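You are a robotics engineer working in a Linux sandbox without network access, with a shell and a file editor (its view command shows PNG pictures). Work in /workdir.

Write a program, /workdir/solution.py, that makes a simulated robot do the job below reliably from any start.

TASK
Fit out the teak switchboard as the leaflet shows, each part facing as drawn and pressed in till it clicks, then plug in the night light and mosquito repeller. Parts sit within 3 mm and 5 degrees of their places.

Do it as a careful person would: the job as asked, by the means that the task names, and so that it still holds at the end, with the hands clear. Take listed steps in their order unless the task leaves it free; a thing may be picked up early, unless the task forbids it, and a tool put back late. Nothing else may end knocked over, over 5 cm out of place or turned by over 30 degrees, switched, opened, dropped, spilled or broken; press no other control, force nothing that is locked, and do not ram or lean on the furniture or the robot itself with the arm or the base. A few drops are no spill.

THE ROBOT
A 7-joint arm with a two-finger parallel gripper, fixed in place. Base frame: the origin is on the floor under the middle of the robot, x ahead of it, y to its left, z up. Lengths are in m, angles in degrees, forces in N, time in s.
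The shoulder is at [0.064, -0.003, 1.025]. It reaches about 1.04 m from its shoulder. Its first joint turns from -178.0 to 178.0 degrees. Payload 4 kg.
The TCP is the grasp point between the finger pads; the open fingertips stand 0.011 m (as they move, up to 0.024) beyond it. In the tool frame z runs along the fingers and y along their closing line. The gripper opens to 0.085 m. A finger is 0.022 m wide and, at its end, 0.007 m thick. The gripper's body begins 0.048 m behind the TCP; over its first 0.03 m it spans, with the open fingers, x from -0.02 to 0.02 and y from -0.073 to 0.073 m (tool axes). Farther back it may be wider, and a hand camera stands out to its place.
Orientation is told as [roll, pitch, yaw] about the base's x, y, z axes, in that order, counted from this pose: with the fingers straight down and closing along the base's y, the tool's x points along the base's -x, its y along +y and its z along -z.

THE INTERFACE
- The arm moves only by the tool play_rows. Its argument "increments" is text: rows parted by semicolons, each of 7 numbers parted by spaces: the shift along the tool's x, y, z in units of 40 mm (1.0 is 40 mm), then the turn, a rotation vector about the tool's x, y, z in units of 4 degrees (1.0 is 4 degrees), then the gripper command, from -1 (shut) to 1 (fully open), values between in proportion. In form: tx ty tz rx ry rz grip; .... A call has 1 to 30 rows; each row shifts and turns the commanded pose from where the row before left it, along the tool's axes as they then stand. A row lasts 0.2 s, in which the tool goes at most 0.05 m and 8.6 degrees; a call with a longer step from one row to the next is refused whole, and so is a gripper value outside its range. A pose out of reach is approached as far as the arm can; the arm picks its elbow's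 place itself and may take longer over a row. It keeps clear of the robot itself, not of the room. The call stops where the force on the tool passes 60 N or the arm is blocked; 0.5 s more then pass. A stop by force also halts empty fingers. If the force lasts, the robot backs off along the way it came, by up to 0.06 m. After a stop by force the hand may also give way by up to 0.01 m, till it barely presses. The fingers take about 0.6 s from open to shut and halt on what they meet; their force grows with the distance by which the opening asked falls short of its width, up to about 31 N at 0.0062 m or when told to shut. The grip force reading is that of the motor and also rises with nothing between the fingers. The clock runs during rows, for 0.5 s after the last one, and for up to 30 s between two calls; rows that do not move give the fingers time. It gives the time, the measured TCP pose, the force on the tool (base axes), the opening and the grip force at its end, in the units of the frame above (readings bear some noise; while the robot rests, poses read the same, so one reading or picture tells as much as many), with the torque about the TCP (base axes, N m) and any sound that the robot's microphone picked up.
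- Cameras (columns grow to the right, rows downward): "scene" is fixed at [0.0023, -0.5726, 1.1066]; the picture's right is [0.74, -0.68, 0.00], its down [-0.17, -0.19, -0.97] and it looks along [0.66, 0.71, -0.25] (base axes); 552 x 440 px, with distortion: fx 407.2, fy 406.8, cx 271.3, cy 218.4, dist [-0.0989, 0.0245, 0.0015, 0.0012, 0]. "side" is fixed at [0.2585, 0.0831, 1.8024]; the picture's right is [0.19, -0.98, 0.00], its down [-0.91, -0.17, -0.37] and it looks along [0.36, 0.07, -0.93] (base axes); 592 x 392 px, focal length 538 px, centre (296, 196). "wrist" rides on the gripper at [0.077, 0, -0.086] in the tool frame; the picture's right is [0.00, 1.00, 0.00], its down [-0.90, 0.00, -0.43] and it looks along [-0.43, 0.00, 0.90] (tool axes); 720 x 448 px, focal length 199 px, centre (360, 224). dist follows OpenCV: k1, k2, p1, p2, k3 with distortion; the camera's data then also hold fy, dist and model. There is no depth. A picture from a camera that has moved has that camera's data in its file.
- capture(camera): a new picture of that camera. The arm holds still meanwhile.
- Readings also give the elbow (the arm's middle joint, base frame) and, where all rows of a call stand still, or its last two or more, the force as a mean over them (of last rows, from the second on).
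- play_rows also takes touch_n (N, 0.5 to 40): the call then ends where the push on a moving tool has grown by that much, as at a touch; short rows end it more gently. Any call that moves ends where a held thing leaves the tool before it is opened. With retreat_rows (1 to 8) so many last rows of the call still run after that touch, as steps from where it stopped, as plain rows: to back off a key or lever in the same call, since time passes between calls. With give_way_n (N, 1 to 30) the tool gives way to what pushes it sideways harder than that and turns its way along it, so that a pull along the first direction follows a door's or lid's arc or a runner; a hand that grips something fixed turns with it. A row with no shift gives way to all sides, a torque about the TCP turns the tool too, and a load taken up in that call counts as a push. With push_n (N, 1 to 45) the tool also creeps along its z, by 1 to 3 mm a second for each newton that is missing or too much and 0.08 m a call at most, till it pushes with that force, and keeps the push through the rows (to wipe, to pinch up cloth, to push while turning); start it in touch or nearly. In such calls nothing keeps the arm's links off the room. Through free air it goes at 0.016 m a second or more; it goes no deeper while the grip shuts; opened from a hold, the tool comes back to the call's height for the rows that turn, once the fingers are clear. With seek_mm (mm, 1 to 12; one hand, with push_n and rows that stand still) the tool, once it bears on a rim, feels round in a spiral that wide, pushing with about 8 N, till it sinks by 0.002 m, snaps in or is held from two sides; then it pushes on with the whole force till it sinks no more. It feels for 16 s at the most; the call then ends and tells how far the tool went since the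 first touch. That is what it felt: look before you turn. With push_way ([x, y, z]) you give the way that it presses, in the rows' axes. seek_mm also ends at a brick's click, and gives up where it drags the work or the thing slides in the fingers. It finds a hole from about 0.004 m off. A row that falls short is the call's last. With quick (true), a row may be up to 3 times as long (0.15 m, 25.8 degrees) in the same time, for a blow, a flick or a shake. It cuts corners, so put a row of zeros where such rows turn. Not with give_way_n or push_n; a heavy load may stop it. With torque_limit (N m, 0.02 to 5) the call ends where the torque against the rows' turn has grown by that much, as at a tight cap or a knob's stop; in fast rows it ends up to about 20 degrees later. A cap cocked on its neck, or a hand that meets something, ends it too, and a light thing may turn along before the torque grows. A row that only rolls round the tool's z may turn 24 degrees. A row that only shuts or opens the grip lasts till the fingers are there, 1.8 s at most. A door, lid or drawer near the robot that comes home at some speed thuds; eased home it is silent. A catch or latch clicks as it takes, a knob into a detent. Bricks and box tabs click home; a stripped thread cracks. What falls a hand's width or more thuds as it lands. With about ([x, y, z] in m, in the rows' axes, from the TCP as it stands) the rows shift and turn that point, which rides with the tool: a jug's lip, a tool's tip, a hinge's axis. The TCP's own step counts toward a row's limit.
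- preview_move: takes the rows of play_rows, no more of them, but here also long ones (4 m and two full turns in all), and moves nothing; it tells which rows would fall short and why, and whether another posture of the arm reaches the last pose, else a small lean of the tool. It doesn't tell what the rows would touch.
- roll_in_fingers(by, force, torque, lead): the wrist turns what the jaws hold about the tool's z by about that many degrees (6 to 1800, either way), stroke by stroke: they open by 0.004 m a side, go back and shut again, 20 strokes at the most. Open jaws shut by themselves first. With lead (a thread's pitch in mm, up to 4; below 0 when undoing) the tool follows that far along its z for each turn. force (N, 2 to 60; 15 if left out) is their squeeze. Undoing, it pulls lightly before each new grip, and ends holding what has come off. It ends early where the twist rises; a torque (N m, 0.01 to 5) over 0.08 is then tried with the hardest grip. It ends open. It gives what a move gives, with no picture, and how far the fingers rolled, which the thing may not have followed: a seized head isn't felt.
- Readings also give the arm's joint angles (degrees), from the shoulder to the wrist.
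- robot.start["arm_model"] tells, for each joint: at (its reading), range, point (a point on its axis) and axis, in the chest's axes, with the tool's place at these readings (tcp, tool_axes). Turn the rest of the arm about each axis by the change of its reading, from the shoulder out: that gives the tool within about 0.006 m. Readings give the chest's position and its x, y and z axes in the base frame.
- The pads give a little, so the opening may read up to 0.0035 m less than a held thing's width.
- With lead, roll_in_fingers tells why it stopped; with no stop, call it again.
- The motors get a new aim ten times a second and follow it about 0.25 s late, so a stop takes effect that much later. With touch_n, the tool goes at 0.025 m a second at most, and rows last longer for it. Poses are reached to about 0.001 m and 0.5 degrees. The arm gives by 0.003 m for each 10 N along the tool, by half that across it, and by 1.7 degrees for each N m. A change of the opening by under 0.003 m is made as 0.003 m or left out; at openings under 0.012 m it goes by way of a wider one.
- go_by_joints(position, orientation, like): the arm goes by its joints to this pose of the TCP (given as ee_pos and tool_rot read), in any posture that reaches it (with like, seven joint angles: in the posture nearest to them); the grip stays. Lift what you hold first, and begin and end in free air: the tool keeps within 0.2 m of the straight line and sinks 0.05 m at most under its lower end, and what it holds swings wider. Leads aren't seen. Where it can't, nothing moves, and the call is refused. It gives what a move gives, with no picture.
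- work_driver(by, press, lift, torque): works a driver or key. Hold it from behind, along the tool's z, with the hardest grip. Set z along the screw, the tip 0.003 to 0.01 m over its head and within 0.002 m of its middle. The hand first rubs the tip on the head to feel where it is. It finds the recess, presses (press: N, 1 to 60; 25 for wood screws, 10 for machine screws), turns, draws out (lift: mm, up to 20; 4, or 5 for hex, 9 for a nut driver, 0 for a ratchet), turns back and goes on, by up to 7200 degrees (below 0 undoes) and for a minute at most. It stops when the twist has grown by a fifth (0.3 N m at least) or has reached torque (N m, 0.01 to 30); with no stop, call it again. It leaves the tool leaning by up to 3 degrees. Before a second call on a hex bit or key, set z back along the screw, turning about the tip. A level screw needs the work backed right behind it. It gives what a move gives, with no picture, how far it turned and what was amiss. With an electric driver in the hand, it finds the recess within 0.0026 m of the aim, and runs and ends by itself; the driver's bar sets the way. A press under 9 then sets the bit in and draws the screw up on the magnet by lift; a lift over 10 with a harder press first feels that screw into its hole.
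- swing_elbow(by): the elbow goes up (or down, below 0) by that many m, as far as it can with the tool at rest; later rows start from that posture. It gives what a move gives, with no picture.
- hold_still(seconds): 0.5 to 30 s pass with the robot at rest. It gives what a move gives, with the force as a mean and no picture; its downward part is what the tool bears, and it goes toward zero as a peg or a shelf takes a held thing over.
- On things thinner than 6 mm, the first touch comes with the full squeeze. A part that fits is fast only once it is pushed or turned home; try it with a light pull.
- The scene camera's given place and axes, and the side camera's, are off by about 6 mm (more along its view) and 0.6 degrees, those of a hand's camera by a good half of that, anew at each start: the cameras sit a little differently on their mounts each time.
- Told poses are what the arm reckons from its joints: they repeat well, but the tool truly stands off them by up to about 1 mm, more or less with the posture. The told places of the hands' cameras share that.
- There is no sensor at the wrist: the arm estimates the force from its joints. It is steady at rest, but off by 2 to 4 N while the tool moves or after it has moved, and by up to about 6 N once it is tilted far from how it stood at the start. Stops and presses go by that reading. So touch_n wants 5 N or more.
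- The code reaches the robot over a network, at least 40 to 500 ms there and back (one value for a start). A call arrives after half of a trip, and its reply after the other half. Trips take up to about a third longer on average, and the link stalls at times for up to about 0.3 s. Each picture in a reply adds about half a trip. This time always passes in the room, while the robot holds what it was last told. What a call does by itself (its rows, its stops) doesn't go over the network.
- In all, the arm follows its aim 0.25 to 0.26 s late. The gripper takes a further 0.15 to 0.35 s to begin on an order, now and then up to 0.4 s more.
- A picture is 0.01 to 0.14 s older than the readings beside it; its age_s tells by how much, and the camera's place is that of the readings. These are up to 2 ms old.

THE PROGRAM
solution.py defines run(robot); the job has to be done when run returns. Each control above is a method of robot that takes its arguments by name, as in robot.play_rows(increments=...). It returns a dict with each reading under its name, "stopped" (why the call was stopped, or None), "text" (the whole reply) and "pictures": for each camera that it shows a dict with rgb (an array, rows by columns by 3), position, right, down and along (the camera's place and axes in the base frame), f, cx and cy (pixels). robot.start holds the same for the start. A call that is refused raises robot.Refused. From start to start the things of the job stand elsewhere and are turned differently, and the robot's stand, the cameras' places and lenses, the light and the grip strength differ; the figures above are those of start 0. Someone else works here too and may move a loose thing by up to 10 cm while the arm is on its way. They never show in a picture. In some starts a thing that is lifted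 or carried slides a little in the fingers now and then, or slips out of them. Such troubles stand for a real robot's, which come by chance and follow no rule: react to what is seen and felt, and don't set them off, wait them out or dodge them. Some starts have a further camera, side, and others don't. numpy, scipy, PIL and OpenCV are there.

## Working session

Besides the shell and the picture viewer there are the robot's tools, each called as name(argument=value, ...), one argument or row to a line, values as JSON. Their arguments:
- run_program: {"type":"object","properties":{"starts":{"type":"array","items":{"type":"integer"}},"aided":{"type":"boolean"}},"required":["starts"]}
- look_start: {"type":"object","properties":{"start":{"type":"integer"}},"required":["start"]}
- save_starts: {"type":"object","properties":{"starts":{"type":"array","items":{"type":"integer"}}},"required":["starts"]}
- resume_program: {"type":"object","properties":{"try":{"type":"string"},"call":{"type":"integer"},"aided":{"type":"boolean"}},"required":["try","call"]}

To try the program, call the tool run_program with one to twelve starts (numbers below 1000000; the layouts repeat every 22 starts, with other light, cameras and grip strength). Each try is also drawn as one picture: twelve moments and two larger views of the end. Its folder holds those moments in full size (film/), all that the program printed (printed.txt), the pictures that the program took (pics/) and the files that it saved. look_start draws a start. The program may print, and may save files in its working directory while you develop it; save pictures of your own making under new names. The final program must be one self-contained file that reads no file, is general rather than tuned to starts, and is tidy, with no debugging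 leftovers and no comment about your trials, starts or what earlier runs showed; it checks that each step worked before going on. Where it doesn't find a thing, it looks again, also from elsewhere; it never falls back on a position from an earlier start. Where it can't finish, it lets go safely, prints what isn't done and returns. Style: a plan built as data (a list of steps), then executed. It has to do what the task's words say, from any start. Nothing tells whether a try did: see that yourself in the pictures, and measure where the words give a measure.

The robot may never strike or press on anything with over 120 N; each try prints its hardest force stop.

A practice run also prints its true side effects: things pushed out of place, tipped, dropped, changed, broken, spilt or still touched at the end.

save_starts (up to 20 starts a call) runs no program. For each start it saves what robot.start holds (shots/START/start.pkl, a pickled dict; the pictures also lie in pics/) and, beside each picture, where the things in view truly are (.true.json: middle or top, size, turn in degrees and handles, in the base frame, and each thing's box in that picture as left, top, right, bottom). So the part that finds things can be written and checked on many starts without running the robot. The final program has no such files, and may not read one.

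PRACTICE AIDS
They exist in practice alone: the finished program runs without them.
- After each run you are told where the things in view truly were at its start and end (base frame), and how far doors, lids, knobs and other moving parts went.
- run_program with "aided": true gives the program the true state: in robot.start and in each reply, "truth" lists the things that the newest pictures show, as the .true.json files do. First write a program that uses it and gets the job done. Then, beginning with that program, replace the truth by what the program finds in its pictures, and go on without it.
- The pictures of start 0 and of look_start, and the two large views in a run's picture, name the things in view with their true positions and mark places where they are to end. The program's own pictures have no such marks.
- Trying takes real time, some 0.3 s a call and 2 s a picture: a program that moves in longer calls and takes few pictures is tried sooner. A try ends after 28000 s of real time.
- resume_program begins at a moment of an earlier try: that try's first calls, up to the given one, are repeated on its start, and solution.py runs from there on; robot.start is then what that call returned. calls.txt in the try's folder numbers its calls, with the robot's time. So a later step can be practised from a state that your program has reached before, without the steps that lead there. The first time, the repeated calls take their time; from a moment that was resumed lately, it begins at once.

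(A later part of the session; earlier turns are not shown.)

```bash
cd /workdir && cat src/50_look.py src/60_job.py
```

```text
# ---------------------------------------------------------------- going about and looking

FRAME = "cover frame"
CALIBRATION = ((0, 150, 90, 22), (20, 150, 0, 0), (60, 100, 0, -25), (-20, 150, 180, 0), (-60, 100, 180, -25))
SURVEY = ((-360, 0), (-180, 0), (180, 0), (360, 0), (520, -100), (360, -160), (180, -160), (0, -160), (-180, -160),
          (-360, -160))
ON_THE_MAT = spread((4, 4, 0.15), (0.05, 0.05, 2))


class Lookout:
    """What is known of the table, and the ways to go about over it and to learn more."""

    def __init__(self, robot, wanted):
        self.arm, self.wanted = Arm(robot), list(wanted)
        self.camera = Camera(robot.start["pictures"]["wrist"], self.arm.tool)
        self.board, self.bench, self.loose, self.held = None, None, [], None

    def firm(self):
        return [self.board, *fixtures(self.bench)] if self.board else []

    def things(self, but=None):
        return [thing for thing in self.firm() + self.loose if thing is not but]

    def room(self):
        """Boxes round the hand and what it holds; the pose of a held thing is kept in the tool's axes."""
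        room = hand_room(self.arm.opening, self.arm.opening)
        if self.held:
            points = apply(self.held.pose, self.held.model.points)
            room = np.vstack([room, [[(points.min(0) + points.max(0)) / 2, np.ptp(points, axis=0) / 2]]])
        return room

    def travel(self, goal):
        """Go up no more than needed, across as the joints like it, and down to the goal."""
        arm, kinematics, obstacles, room = self.arm, self.arm.kinematics, Obstacles(self.things()), self.room()
        for height in min(arm.tool[2, 3], goal[2, 3]) + np.arange(0, 0.35, 0.015):
            start, end = kinematics.raised(arm.tool, height), kinematics.raised(goal, height)
            first, last = kinematics.polish(arm.joints, start), kinematics.solve(end, arm.joints)
            if first is not None and last is not None:
                count = 2 + int(max(abs(last - first) * [22, 20, 12, 14, 10, 12, 7.5]))
                path = np.array([kinematics.forward(joints)[0] for joints in np.linspace(first, last, count)])
                flips = first[5] * last[5] < 0
                if obstacles.gaps(path, room, far=0.06).min() > (0.05 if flips else 0.012):
                    break
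        else:
            raise Trouble("there is no free way for the hand")
        if apart(arm.tool, start)[0] > 2 * MM:
            arm.must(arm.glide(start, rest=0))
        arm.must(arm.swing(end, last) if flips else arm.glide(*path[1:-1], end, step=0.04))
        if apart(arm.tool, end)[1] > 3:
            arm.must(arm.glide(kinematics.raised(arm.tool, height + 0.05)))
            arm.must(arm.swing(kinematics.raised(goal, height + 0.05), last))
        if flips or apart(arm.tool, goal)[0] > 2 * MM:
            arm.must(arm.glide(goal, step=0.02))

    def snap(self):
        return View(self.camera, self.arm.robot.capture(camera="wrist")["pictures"]["wrist"], self.arm.opening)

    def snap_from(self, x, y, z, heading, lean):
        """A picture from a place over the mat (mm), in a list; the list is empty if the arm does not get there."""
        for more in (0, 10, 20):
            tool = pose(rotation=aim(heading, lean + more))
            tool = self.bench @ shifted(tool, np.array([x, y, z]) * MM - apply(tool, self.camera.place[:3, 3]))
            if np.isfinite(self.arm.kinematics.strain(tool[None])[0]):
                self.travel(tool)
                return [self.snap()]
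        return []

    def snap_of(self, point, heading, rise):
        """A close picture of a point from about this heading and rise (degrees), with little turning of the wrist."""
        tools, costs = [], []
        for R in (aim(h, lean) for h in range(0, 360, 30) for lean in (-30, -15, 0, 15, 30)):
            turning = apart(pose(rotation=R), pose(rotation=self.arm.tool[:3, :3]))[1]
            for aside, higher in itertools.product((0, -30, 30), (0, 12, 24, 36)):
                way = turn(Z, heading + aside) @ turn(Y, -rise - higher) @ X
                x, y, z = -way @ R
                if -0.18 * z < -x < 0.42 * z and abs(y) < 0.8 * z:
                    for distance in (0.1, 0.12, 0.14, 0.17, 0.21):
                        tools.append(pose(point + distance * way - R @ self.camera.place[:3, 3], R))
                        costs.append(distance / 0.025 + turning / 70 + abs(aside) / 30 + higher / 10)
        tools = np.array(tools)
        clear = Obstacles(self.things()).gaps(tools, self.room(), far=0.025) > 0.02
        costs = np.where(clear, costs + self.arm.kinematics.strain(tools), np.inf)
        if costs.min() == np.inf:
            raise Trouble("there is no room to take a close look")
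        self.travel(tools[costs.argmin()])
        return self.snap()

    def find_case(self):
        """Look down on the room from several places until the case shows."""
        self.board = None
        for heading, reach in itertools.product((10, 45, -25, 80, -60), (0.56, 0.46)):
            self.travel(pose(turn(Z, heading) @ [reach, 0, 1.06], aim(heading, 25)))
            views = [self.snap()]
            case = find_long(Thing("board", CASE, np.eye(4)), views, [],
                             sweep(CASE, views, np.arange(0.66, 0.92, 0.02), 6 * MM), spread(30, (0.3, 0.3, 10)))
            if case:
                upright = level(case.pose, case.pose[2, 3])
                self.bench = upright @ pose(rotation=turn(Z, 180 * (upright[:3, 1] @ upright[:3, 3] < 0)))
                self.board = case.at(self.bench)
                return
        raise Trouble("the switchboard is nowhere to be seen")

    def get_bearings(self):
        """Find the case, learn the camera's error from it and from a touch on its rim, and find all the parts."""
        self.find_case()
        views = sum((self.snap_from(x, 0, z, heading, lean) for x, z, heading, lean in CALIBRATION), [])
        self.camera.balance(views, self.firm())
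        for view in views:
            view.correct(self.camera)
        case = find_long(self.board, views, [], [self.bench], spread(20, (0.1, 0.1, 5)), least=0)
        self.board, self.camera.error = calibrate(case.at(level(case.pose, case.pose[2, 3])), views, [])
        self.bench = self.board.pose @ pose(rotation=turn(Z, 180 * (self.board.pose[:3, 1] @ self.bench[:3, 1] < 0)))
        height = self.touch(self.bench @ pose([0, -32 * MM, 0]), 0, 0.03, 6)
        if abs(height) > 0.012:
            raise Trouble("the case is not where it was seen")
        height += self.bench[2, 3]
        views += self.tour()
        self.board, self.camera.error = calibrate(self.board, views, [], height)
        self.camera.doubt = 1.2
        for view in views:
            view.correct(self.camera)
        if min(outline_share(self.board, [view], []) for view in views[:len(CALIBRATION)]) < 0.6:
            raise Trouble("the pictures of the case disagree")
        self.bench[2, 3] = height
        self.bench = level(fit(Thing("bench", BENCH, self.bench), views, [self.board], ON_THE_MAT).pose, height)
        self.take_stock(views)

    def touch(self, spot, opening, above, force):
        """Bring the fingertips down on a level spot until they push with a force; returns their height over it."""
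        tools = np.array([spot @ pose(Z * fingertip(opening), aim(heading)) for heading in (0, 180)])
        tool = min(tools, key=lambda T: apart(T, self.arm.tool)[1])
        self.travel(shifted(tool, Z * (above + 4 * MM)))
        self.arm.open_to(opening)
        self.arm.settle(shifted(tool, Z * (above - 4 * MM)))
        self.arm.glide(shifted(tool, -Z * (0.012 + force / 1200)), step=3 * MM, rest=0, touch_n=force)
        height = self.arm.tool[2, 3] - tool[2, 3]
        self.arm.glide(shifted(self.arm.tool, Z * 0.025), rest=0)
        return height

    def tour(self, shift=0):
        self.arm.open_to(0.085)
        return sum((self.snap_from(x + shift, y + shift / 2, 180, 90, 12) for x, y in SURVEY), [])

    def take_stock(self, views):
        """Strike out the loose parts that are gone from their places, and search the views for those missing."""
        for thing in list(self.loose):
            if thing.name == FRAME or not still_there(thing, views, self.things(thing)):
                self.loose.remove(thing)
        if FRAME in self.wanted:
            self.loose += self.find_frame(views)
        missing = Counter(name for name in self.wanted if name != FRAME) - Counter(t.name for t in self.loose)
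        self.loose += find_parts(missing.elements(), views, self.things(), self.bench)

    def find_frame(self, views):
        frame, tops = Thing(FRAME, MODELS[FRAME], np.eye(4)), self.bench[2, 3] + np.array([MAT_Z + 20, MAT_Z + 12, 20]) * MM
        found = find_long(frame, views, self.things(), sweep(frame.model, views, tops, 3 * MM), spread((10, 10, 4), (0.5, 3, 4)))
        return [found] if found else []

    def follow_board(self, views):
        """Keep up with the board, which is loose on the mat; tell whether it shows about where it was."""
        others = self.things(self.board)
        board = fit(self.board, views, others, ON_THE_MAT, reaches=(5, 3, 2, 2))
        found = outline_share(board, views, others, 100) > 0.6
        if found:
            self.board = board.at(level(board.pose, self.bench[2, 3]))
        return found

    def survey(self, shift):
        """Look over the whole table again."""
        views = self.tour(shift)
        if not self.follow_board(views):
            top = [self.board.pose[2, 3]]
            board = find_long(self.board, views, fixtures(self.bench), sweep(self.board.model, views, top, 4 * MM),
                              spread((15, 15, 0.15), (0.05, 0.05, 6)))
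            if not board:
                raise Trouble("the switchboard is out of sight")
            self.board = board.at(level(board.pose, self.bench[2, 3]))
        self.take_stock(views)

    def inspect(self, part):
        """Look at a loose part from three sides. Returns it as it lies, the views, and whether its facing is sure."""
        self.arm.open_to(0.085)
        others = self.things(part)
        if part.name == FRAME:
            views = [self.snap_of(apply(part.pose, [x, 0, 0]), heading_of(part.middle) + 180, 65) for x in (-0.08, 0.08)]
            found, lead = find_long(part, views, others, [part.pose], spread(6, (0.5, 3, 4))), np.inf
        else:
            heading = heading_of(part.pose[:3, 2 if abs(part.pose[2, 2]) < 0.8 else 1])
            views = [self.snap_of(part.middle, heading + by, rise) for by, rise in ((0, 42), (90, 60), (180, 42))]
            found, lead = identify(part, views, others)
        self.loose.remove(part)
        if not found:
            raise Trouble(f"the {part.name} is not where it was")
        self.loose.insert(0, found)
        self.check_neighbours(found.middle, views)
        return found, views, lead > 1e-5

    def check_neighbours(self, point, views):
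        """Make sure of the things near a point: one that has gone may be in the way."""
        for thing in self.loose:
            near = thing.name != FRAME and np.linalg.norm(thing.middle - point) < 0.15
            if near and not still_there(thing, views, self.things(thing)):
                self.loose.remove(thing)
                raise Trouble(f"the {thing.name} is not where it was")


# ---------------------------------------------------------------- the work

Fitting = namedtuple("Fitting", "level entry slack")
Press = namedtuple("Press", "x opening top")
Step = namedtuple("Step", "part slot fitting presses")

FEELING_ABOUT = ((0, 0), (0, 0), (1.5, 0), (-1.5, 0), (0, 1.5), (0, -1.5), (3, 0), (-3, 0))


class Fitter(Lookout):
    """Fetches the parts and fits them."""

    def __init__(self, robot, plan):
        super().__init__(robot, [step.part for step in plan])
        self.failed, self.grasp = [], None

    def seat(self, step):
        return self.board.pose @ pose(np.array([SLOT_X[step.slot - 1] if step.slot else 0, 0, step.fitting.level]) * MM)

    def offset(self, step, at):
        """How a part's pose differs from its seat: the shift (mm) along the board's axes and the angle."""
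        seat = self.seat(step)
        return apply(inverse(seat), at[:3, 3]) / MM, min(apart(seat @ same, at)[1] for same in MODELS[step.part].same)

    def planner(self, name, but=None):
        return Planner(self.arm.kinematics, name, self.bench, self.firm(), [t for t in self.loose if t is not but])

    def pick(self, part, views, grasp):
        """Look once more from just over the part, take it and lift it."""
        arm, (hold, width, opening, _) = self.arm, grasp
        tool = part.pose @ hold
        self.failed.append(tool)
        up = way_out(tool)
        self.travel(shifted(tool, 0.045 * up))
        view, others = self.snap(), self.things(part)
        self.loose.remove(part)
        if not still_there(part, [view], others):
            raise Trouble(f"the {part.name} is not where it was")
        part = fit(part, [*views, view], others, spread(2, 3), reaches=(3, 2))
        self.loose.insert(0, part)
        tool, obstacles = part.pose @ hold, Obstacles(others)
        roomy = [more for more in (0.008, 0.004) if opening + more < 0.085
                 and obstacles.gaps(tool[None], hand_room(width, opening + more), 0.05 * up)[0] > 1.5 * MM]
        arm.open_to(opening + max(roomy, default=0))
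        arm.glide(shifted(tool, 0.03 * up), tool, step=4 * MM, touch_n=9)
        if apart(arm.tool, tool)[0] > 3 * MM:
            arm.glide(shifted(tool, 0.05 * up))
            raise Trouble(f"the fingers met something on their way to the {part.name}")
        arm.open_to(0)
        if not width - 7 * MM < arm.opening < width + 3 * MM:
            arm.open_to(opening)
            arm.glide(shifted(tool, 0.05 * up))
            raise Trouble(f"the fingers missed the {part.name}")
        self.loose.remove(part)
        short = (apply(inverse(arm.tool), tool[:3, 3])) * [1, 0, 1]
        self.held, self.grasp, self.taken_at = part.at(shifted(inverse(hold), short)), grasp, part.pose
        arm.glide(shifted(arm.tool, 0.02 * up), shifted(arm.tool, 0.05 * up), step=0.01)

    def look_at_held(self):
        """See how the held part sits in the fingers. Returns it as it is in the room, and the view."""
        name, view, others = self.held.name, self.snap(), self.things()
        if self.arm.opening < self.grasp[1] - 9 * MM:
            self.held = None
            raise Trouble(f"the {name} slipped out of the fingers")
        part = fit_held(self.held.at(view.tool @ self.held.pose), view, others)
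        self.held = part.at(inverse(view.tool) @ part.pose)
        view.cover(part)
        return part, view

    def replan(self, step, direct):
        """The best thing to do with the part as it is now held."""
        grasp = Grasps([(inverse(self.held.pose), *self.grasp[1:])])
        return self.planner(step.part).choose(grasp, np.zeros(1), self.seat(step), step.fitting.slack,
                                              self.arm.tool[:3, 3], direct)

    def let_go(self):
        arm, part = self.arm, self.held.at(self.arm.tool @ self.held.pose)
        arm.open_to(self.grasp[2] - MM)
        self.held = None
        self.loose.insert(0, part)
        arm.glide(shifted(arm.tool, 0.05 * way_out(arm.tool)), step=0.012)
        return part

    def lay_down(self, place):
        """Set the held part on the mat until it touches, and let go."""
        self.travel(shifted(place, 0.04 * Z) @ inverse(self.held.pose))
        part, view = self.look_at_held()
        self.check_neighbours(part.middle, [view])
        tool = shifted(self.arm.tool, Z * (place[2, 3] + (part.model.points @ place[2, :3]).min()
                                           - apply(part.pose, part.model.points)[:, 2].min()))
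        self.arm.glide(shifted(tool, 0.015 * Z), shifted(tool, -6 * MM * Z), step=4 * MM, rest=0, touch_n=6)
        return self.let_go()

    def line_up(self, step, place, height, aside=(0, 0)):
        """Hold the part at a height (mm) over its seat, lined up by sight; place tells which way round."""
        same = min(MODELS[step.part].same, key=lambda T: apart(self.seat(step) @ T, place)[1])
        views = []
        for attempt in range(4):
            part, view = self.look_at_held()
            views.append(view)
            if not self.follow_board(views):
                raise Trouble("the switchboard is not where it was")
            goal = self.seat(step) @ pose(np.array([*aside, height]) * MM) @ same
            off = apply(goal, part.model.points) - apply(part.pose, part.model.points)
            if attempt and abs(off[:, :2]).max() < 0.6 * MM:
                break
            self.arm.settle(goal @ inverse(self.held.pose))
        return goal

    def insert(self, step, place):
        """Let the held part into its seat as far as the fingers can go with it, and let go."""
        arm, entry = self.arm, step.fitting.entry
        self.travel(shifted(place, Z * (entry + 18) * MM) @ inverse(self.held.pose))
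        for aside in FEELING_ABOUT:
            over = self.line_up(step, place, entry + 5, aside)
            move = self.replan(step, True)
            if not move.final or apart(move.place, place)[1] > 45:
                raise Trouble(f"the {step.part} has shifted too far in the fingers")
            release = self.offset(step, move.place)[0][2]
            lowest = shifted(over, Z * (release - entry - 5) * MM) @ inverse(self.held.pose)
            arm.clicked = False
            arm.glide(shifted(lowest, -3 * MM * Z), step=2 * MM, rest=0, touch_n=11)
            height = self.offset(step, arm.tool @ self.held.pose)[0][2]
            if height < entry - 4.5:
                if release < 0.5:
                    arm.glide(shifted(arm.tool, -0.035 * Z), step=3 * MM, rest=0, touch_n=30)
                return self.let_go()
            arm.glide(over @ inverse(self.held.pose), step=5 * MM)
        raise Trouble(f"the {step.part} does not go in")

    def press_home(self, step):
        """Press on the part with the fingertips, and feel that it is all the way in."""
        for press in step.presses:
            spot = self.seat(step) @ pose(np.array([press.x, 0, press.top]) * MM)
            height = self.touch(spot, press.opening * MM, (step.fitting.entry + 4) * MM, 35)
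            if abs(height) > 2 * MM:
                raise Trouble(f"the {step.part} is not home")

    def confirm(self, step, part):
        """See that the part is in its seat, and from now on count it as part of the board."""
        view = self.snap()
        self.follow_board([view])
        seated, others = part.at(self.seat(step)), self.things(part)
        shift, angle = self.offset(step, fit(seated, [view], others, spread(2, 3)).pose)
        if not still_there(seated, [view], others) or np.linalg.norm(shift) > 3 or angle > 5:
            raise Trouble(f"the {step.part} does not sit right")
        by = apply(inverse(self.board.pose), seated.pose[:3, 3])
        self.board.model = Model(self.board.model.solids + [solid.moved(by) for solid in part.model.solids])
        self.loose.remove(part)
        self.wanted.remove(step.part)

    def advance(self, step):
        """Bring a part one move nearer to its seat; tell whether it is fitted."""
        part, views, sure = self.inspect(next(thing for thing in self.loose if thing.name == step.part))
        shift, angle = self.offset(step, part.pose)
        if np.hypot(*shift[:2]) > 3 or shift[2] > step.fitting.entry - 2 or angle > 8:
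            move = self.planner(step.part, part).fetch(part, self.seat(step), step.fitting.slack, self.failed, sure)
            if not move.grasp:
                raise Trouble(f"there is no room to take the {step.part}")
            self.pick(part, views, move.grasp)
            self.failed.pop()
            if not move.final:
                self.lay_down(move.place)
                return False
            part = self.insert(step, move.place)
            if self.arm.clicked and self.offset(step, part.pose)[0][2] < 2 and step.part != FRAME:
                self.confirm(step, part)
                return True
        self.press_home(step)
        self.confirm(step, part)
        return True

    def free_hand(self, step):
        """Put down whatever the hand still holds."""
        if self.held:
            self.lay_down(self.taken_at if step.part == FRAME else self.replan(step, False).place)

    def carry_out(self, step):
        troubles = 0
        for _ in range(14):
            try:
                self.free_hand(step)
                if troubles % 3 == 2 or Counter(self.wanted) - Counter(thing.name for thing in self.loose):
                    self.survey(-30 * (troubles % 3))
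                if not any(thing.name == step.part for thing in self.loose):
                    raise Trouble(f"the {step.part} is nowhere to be seen")
                if self.advance(step):
                    return
            except Trouble as trouble:
                print(f"{step.part}: {trouble}")
                troubles += 1
        raise Trouble(f"the {step.part} could not be fitted")

    def stand_clear(self):
        self.arm.open_to(0.085)
        self.arm.glide(self.arm.kinematics.raised(self.arm.tool, max(self.arm.tool[2, 3] + 0.03, 1.0)))


# ---------------------------------------------------------------- the plan

MODULE, RIM, CAP, PLUG = Fitting(0, 20, 10), Fitting(0, 18, 0), Fitting(16, 11, 4), Fitting(16, 14, 6)
PLAN = [
    *(Step("rocker", slot, MODULE, [Press(0, 0, 19)]) for slot in (3, 4, 6, 8)),
    Step("fuse module", 1, MODULE, [Press(0, 0, 16)]),
    Step("indicator", 2, MODULE, [Press(0, 0, 18)]),
    Step("fan regulator", 5, MODULE, [Press(0, 18, 16)]),
    Step("two-pin socket", 7, MODULE, [Press(0, 0, 16)]),
    Step("three-pin socket", 9, MODULE, [Press(0, 0, 16)]),
    Step(FRAME, None, RIM, [Press(x, 49, 12) for x in (0, -110, 110)]),
    Step("regulator cap", 5, CAP, [Press(0, 0, 18)]),
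    Step("fuse carrier", 1, PLUG, [Press(0, 0, 24)]),
    Step("night light", 7, PLUG, [Press(0, 0, 52)]),
    Step("mosquito repeller", 9, PLUG, [Press(0, 0, 36)]),
]


def run(robot):
    fitter, to_do = Fitter(robot, PLAN), list(PLAN)
    try:
        fitter.get_bearings()
        while to_do:
            fitter.carry_out(to_do[0])
            to_do.pop(0)
    except Trouble as trouble:
        print(f"Stopped: {trouble}. Not done: {', '.join(step.part for step in to_do)}.")
    fitter.stand_clear()
```

```bash
cd /workdir && cat dev_log.py dev_res.py dev_x.py rp.py t23.py t26.py t20.py; git status --short | head -5; cat .gitignore; ls runs
```

```text
# ---- DEV ONLY
import pickle,time,os,traceback,functools
np.set_printoptions(suppress=True,linewidth=200,precision=1)
LOG=open('log.txt','w'); ST=dict(n=0,t=0,truth=[],t0=time.time(),views=[],pics=0)
def log(*a): print(f"{ST['n']:4d} {ST['t']:5.0f}",*a,file=LOG,flush=True)
def tw(T): return (to_twist(T)*[1e3,1e3,1e3,57.3,57.3,57.3]).round(1)
KEY={'rocker':'rocker','fuse module':'fuse module','indicator':'indicator','fan regulator':'fan','two-pin socket':'two-pin','three-pin socket':'three-pin','cover frame':'cover','regulator cap':'regulator cap','fuse carrier':'porcelain','night light':'night','mosquito repeller':'mosq','board':'teak'}
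def err(th):
    c=[t for t in ST['truth'] if t['name'].startswith(KEY[th.name])]
    if not c: return ''
    m=th.middle if th.name!='board' else apply(th.pose,CASE.middle)
    t=min(c,key=lambda t:np.linalg.norm(t['centre']-m))
    return f"ERR {((m-t['centre'])*1e3).round(1)} tilt {np.degrees(np.arccos(np.clip(th.pose[2,2],-1,1))):.1f}/{t['tilt']} yaw {heading_of(th.pose[:3,0]):.1f}/{t['yaw']}"
class Spy:
    def __init__(s,r): s.r,s.start,s.Refused=r,r.start,r.Refused
    def __getattr__(s,name):
        f=getattr(s.r,name)
        def g(**k):
            ST['n']+=1
            try: r=f(**k)
            except s.Refused as e: log('REFUSED',name,e); raise
            ST['t']=r.get('time_s',ST['t'])
            if name=='capture': ST['truth']=r.get('truth',[]); ST['pics']+=1
            if r.get('heard'): log('  heard',r['heard'])
            if r.get('stopped') and 'as much as was asked' not in r['stopped']: log('  STOP',name,r['stopped'][:150],r.get('contact_force'))
            if name=='go_by_joints': log('  swing',np.round(k['like']),np.round(r['joint angles']))
            return r
        return g
def hook(cls,name,after):
    f=getattr(cls,name)
    def g(self,*a,**k):
        r=f(self,*a,**k); after(self,r,*a,**k); return r
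    setattr(cls,name,g)
def tilt(T): return round(np.degrees(np.arccos(np.clip(-T[2,2],-1,1))))
hook(Lookout,'get_bearings',lambda s,r:log('bearings',tw(s.camera.error),s.board.pose[:3,3]*1e3,err(s.board),'bench',tw(inverse(s.board.pose)@s.bench),len(s.loose)))
hook(Lookout,'survey',lambda s,r,*a:log('survey',len(s.loose),len(s.wanted)))
hook(Lookout,'inspect',lambda s,r,p:log('inspect',p.name,(apply(inverse(s.bench),r[0].middle)*1e3).round(),'moved',np.round(np.multiply(apart(p.pose,r[0].pose),[1e3,1]),1),err(r[0]),r[2]))
hook(Lookout,'touch',lambda s,r,*a:log('touch',round(r*1e3,1)))
hook(Lookout,'follow_board',lambda s,r,v:log('    board',r,tw(inverse(s.bench)@s.board.pose)[[0,1,5]]))
hook(Planner,'fetch',lambda s,m,p,seat,*a:m.grasp and log('plan',round(m.cost,1),'w',round(m.grasp[1]*1e3),'c',round(m.grasp[3],1),'y',m.grasp[0][:3,1],tilt(p.pose@m.grasp[0]),'>',tilt(m.place@m.grasp[0]),'final' if m.final else 'stage',(apply(inverse(seat if m.final else s.bench),m.place[:3,3])*1e3).round(),'ptilt',180-tilt(m.place)))
hook(Fitter,'pick',lambda s,r,p,v,g:log('picked',round(s.arm.opening*1e3,1),'refit',tw(inverse(p.pose)@s.taken_at),'short',(s.held.pose-inverse(g[0]))[:3,3]*1e3))
hook(Fitter,'let_go',lambda s,r:log('let go',tw(inverse(s.board.pose)@r.pose),s.arm.clicked))
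hook(Fitter,'confirm',lambda s,r,st,p:log('FITTED',st.part,err(p.at(s.seat(st))),'real',round(time.time()-ST['t0']),'cpu',round(time.process_time()),'pics',ST['pics']))
_fh=fit_held
def fit_held(part,view,others):
    r=_fh(part,view,others); c=inverse(view.tool)
    log('    held d',(apply(c,r.middle)-apply(c,part.middle))*1e3,tw(c@r.pose@inverse(part.pose)@view.tool)[3:],'share',round(outline_share(r,[view],others),2),err(r),'open',round(view.opening*1e3,1)); return r
_id=identify
def identify(part,views,others):
    r=_id(part,views,others); log('    lead',round(r[1]*1e5,1),'share',r[0] and round(outline_share(r[0],views,others),2)); return r
_off=Fitter.offset
def offset(s,st,at):
    r=_off(s,st,at)
    if np.linalg.norm(r[0])<35: log('      off',r[0],round(r[1],1))
    return r
Fitter.offset=offset
_init=Trouble.__init__
def tinit(s,*a): log('TROUBLE',*a); _init(s,*a)
Trouble.__init__=tinit
def dump(s,name):
    d={k:v for k,v in s.__dict__.items() if k not in('arm','camera')}
    def plain(t): return t and (t.name,t.pose)
    d.update(board=plain(s.board),loose=[plain(t) for t in s.loose],held=plain(s.held))
    pickle.dump((d,s.camera.error,ST.get('mat'),s.camera.place,s.arm.kinematics.__dict__,s.arm.grip,s.arm.opening),open(name,'wb'))
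_ct=colour_table
def colour_table(m,*a): ST['mat']=m; return _ct(m,*a)
_snap=Lookout.snap
def snap(s):
    os.makedirs('st',exist_ok=True); v=_snap(s); dump(s,f"st/{ST['n']:04d}.pkl"); return v
Lookout.snap=snap
_run=run
def run(robot):
    try: _run(Spy(robot))
    except Exception: log(traceback.format_exc()); raise
    finally: log('END real',round(time.time()-ST['t0']),'cpu',round(time.process_time()),'pics',ST['pics'])

def restore(robot,path):
    d,error,mat,place,kin,grip,opening=pickle.load(open(path,'rb'))
    L=Fitter.__new__(Fitter); L.__dict__.update(d); cam=Camera.__new__(Camera); cam.error,cam.place,cam.doubt,cam.table=error,place,1.2,colour_table(mat); L.camera=cam
    mk=lambda t:t and Thing(t[0],MODELS[t[0]],t[1])
    L.loose=[mk(t) for t in d['loose']]; L.held=mk(d['held']); sol=list(CASE.solids)
    for st in PLAN[:len(PLAN)-len(d['wanted'])]: sol+=[s.moved(np.array([SLOT_X[st.slot-1] if st.slot else 0,0,st.fitting.level])*MM) for s in MODELS[st.part].solids]
    L.board=Thing('board',Model(sol),d['board'][1])
    a=L.arm=Arm.__new__(Arm); a.robot=Spy(robot); a.kinematics=Kinematics.__new__(Kinematics); a.kinematics.__dict__.update(kin); a.grip=grip; a.clicked=False
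    a.take(robot.hold_still(seconds=0.5)); return L

def run(robot):
    L=restore(robot,'/workdir/runs/011_start33/st/0157.pkl'); L.held=None; L.arm.grip=-1; st=PLAN[0]; arm=L.arm
    def see():
        L.snap(); print([ (t['centre'],t['tilt'],t['yaw']) for t in ST['truth'] if t['name'].startswith('rocker') and t['centre'][2]>0.78])
    def press(x,y,op,top,f,h=0):
        arm.clicked=False; r=L.touch(L.seat(st)@pose(np.array([x,y,top])*MM,turn(Z,h)),op*MM,0.02,f); print(x,y,op,f,'->',round(r*1e3,1),arm.clicked); see(); return r<0.002
    see()
    for a in [(0,0,0,19,35),(0,-7.5,0,18.3,35),(0,0,37,16,35),(0,0,0,19,40)]:
        if press(*a): break
"replay helper: state + view at a capture call"
from lib import *
from PIL import Image
_tables={}
def load(run,n):
    run=glob.glob(f'runs/{run}*')[0] if not os.path.isdir(f'runs/{run}') else f'runs/{run}'
    d,error,mat,place,kin,grip,opening=pickle.load(open(f'{run}/st/{n:04d}.pkl','rb'))
    L=Fitter.__new__(Fitter); L.__dict__.update(d); cam=copy(CAM0); cam.error,cam.place,cam.doubt=error,place,1.2
    key=tuple(mat)
    if key not in _tables: _tables[key]=colour_table(mat)
    cam.table=_tables[key]; L.camera=cam
    mk=lambda t:t and Thing(t[0],MODELS[t[0]],t[1])
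    L.loose=[mk(t) for t in d['loose']]; L.held=mk(d['held'])
    if d['board']:
        sol=list(CASE.solids)
        for st in PLAN[:len(PLAN)-len(d['wanted'])]: sol+=[s.moved(np.array([SLOT_X[st.slot-1] if st.slot else 0,0,st.fitting.level])*MM) for s in MODELS[st.part].solids]
        L.board=Thing('board',Model(sol),d['board'][1])
    L.arm=Arm.__new__(Arm); L.arm.kinematics=Kinematics.__new__(Kinematics); L.arm.kinematics.__dict__.update(kin); L.arm.opening=opening
    f=sorted(glob.glob(f'{run}/pics/*_wrist.png'),key=lambda f:int(os.path.basename(f).split('_')[0]))[1+caps(run[5:]).index(n)]; p=json.load(open(f[:-3]+'json')); p['rgb']=np.array(Image.open(f).convert('RGB'))
    v=View(cam,p,opening); L.arm.tool=v.tool
    return L,v
def caps(run):
    run=glob.glob(f'runs/{run}*')[0]; return sorted(int(f[:-4]) for f in os.listdir(run+'/st'))
from rp import *
run=sys.argv[1]; ims=[]
for n in map(int,sys.argv[2:]):
    L,v=load(run,n)
    th=L.held.at(v.tool@L.held.pose) if L.held else L.loose[0]
    ims.append(overlay(v,[th],L.things(th),th.middle,62,4))
dv.grid(ims,3)
from rp import *
run=sys.argv[1]; ims=[]
for n in map(int,sys.argv[2:]):
    L,v=load(run,n); th=L.held.at(v.tool@L.held.pose); c=inverse(v.tool)
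    r,sh=fit_held(th,v); print(n,(apply(c,r.middle)-apply(c,th.middle))*1e3,tw(c@r.pose@inverse(th.pose)@v.tool)[3:],round(sh,2),(r.middle*1e3).round(1),(th.middle*1e3).round(1),np.degrees(np.arccos(r.pose[2,2])).round(1))
    v.hand=[]; ims.append(overlay(v,[r],[],r.middle,62,4))
dv.grid(ims,3)
from lib import *
G=pickle.load(open('gt.pkl','rb'))
ORDER=[('rocker',3,0,10),('rocker',4,0,10),('rocker',6,0,10),('rocker',8,0,10),('fuse module',1,0,10),('indicator',2,0,10),('fan regulator',5,0,10),('two-pin socket',7,0,10),('three-pin socket',9,0,10),('cover frame',0,0,0),('regulator cap',5,16,4),('fuse carrier',1,16,6),('night light',7,16,6),('mosquito repeller',9,16,6)]
if len(sys.argv)<2:
  for n in MODELS:
    for r in (False,True): t=time.time(); g=grasps_of(n,r); print(n,len(g.poses),round(time.time()-t,2),np.unique((g.widths*1e3).round()).astype(int),g.costs.min().round(1))
for run in sys.argv[1:]:
    st=int(run.split('start')[1])%22; kin=Kinematics(pickle.load(open(f'shots/{st}/start.pkl','rb')))
    B=pickle.load(open(f'runs/{run}/cal.pkl','rb'))[0]
    loose=[Thing(n,MODELS[n],P) for n,P,g,t in G[run]]+[Thing('cover frame',MODELS['cover frame'],B@pose([0,-0.13,-0.036]))]
    firm=[Thing('case',CASE,B),*fixtures(B)]; print('\n',run)
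    for name,slot,level,slack in ORDER:
        th=[t for t in loose if t.name==name][0]; loose.remove(th); seat=B@pose(np.array([SLOT_X[slot-1] if slot else 0,0,level])*MM); out=''; t0=time.time()
        if name=='regulator cap': th=right_end_up(th,[])
        for k in range(5):
            p=Planner(kin,name,B,firm,loose); m=p.fetch(th,seat,slack,[])
            if m.grasp is None: out+=f' FAIL at {(apply(inverse(B),th.middle)*1e3).round()}'; break
            tl=lambda T: round(np.degrees(np.arccos(-(T@m.grasp[0])[2,2].clip(-1,1))))
            out+=f' [{m.cost:.0f} t{np.degrees(np.arccos(th.pose[2,2].clip(-1,1))):.0f} w{m.grasp[1]*1e3:.0f} c{m.grasp[3]:.1f} y{abs(m.grasp[0][:3,1]).round(1)} {tl(th.pose)}>{tl(m.place)}'.replace('y[0. 1. 0.] ','')+(f' rel {(inverse(seat)@m.place)[2,3]*1e3:.0f}]' if m.final else ']')
            th=th.at(m.place)
            if m.final: break
        print(f'{name[:8]:8} {time.time()-t0:3.0f}s',out); firm.append(th.at(seat))
003_start1
004_start2
005_start2
006_start11
006_start8
007_start11
008_start11
009_start22
009_start23
009_start24
009_start25
009_start26
009_start27
009_start28
009_start29
009_start30
009_start31
009_start32
010_start22
011_start33
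012_start33bash: git: command not found
cat: .gitignore: No such file or directory
```

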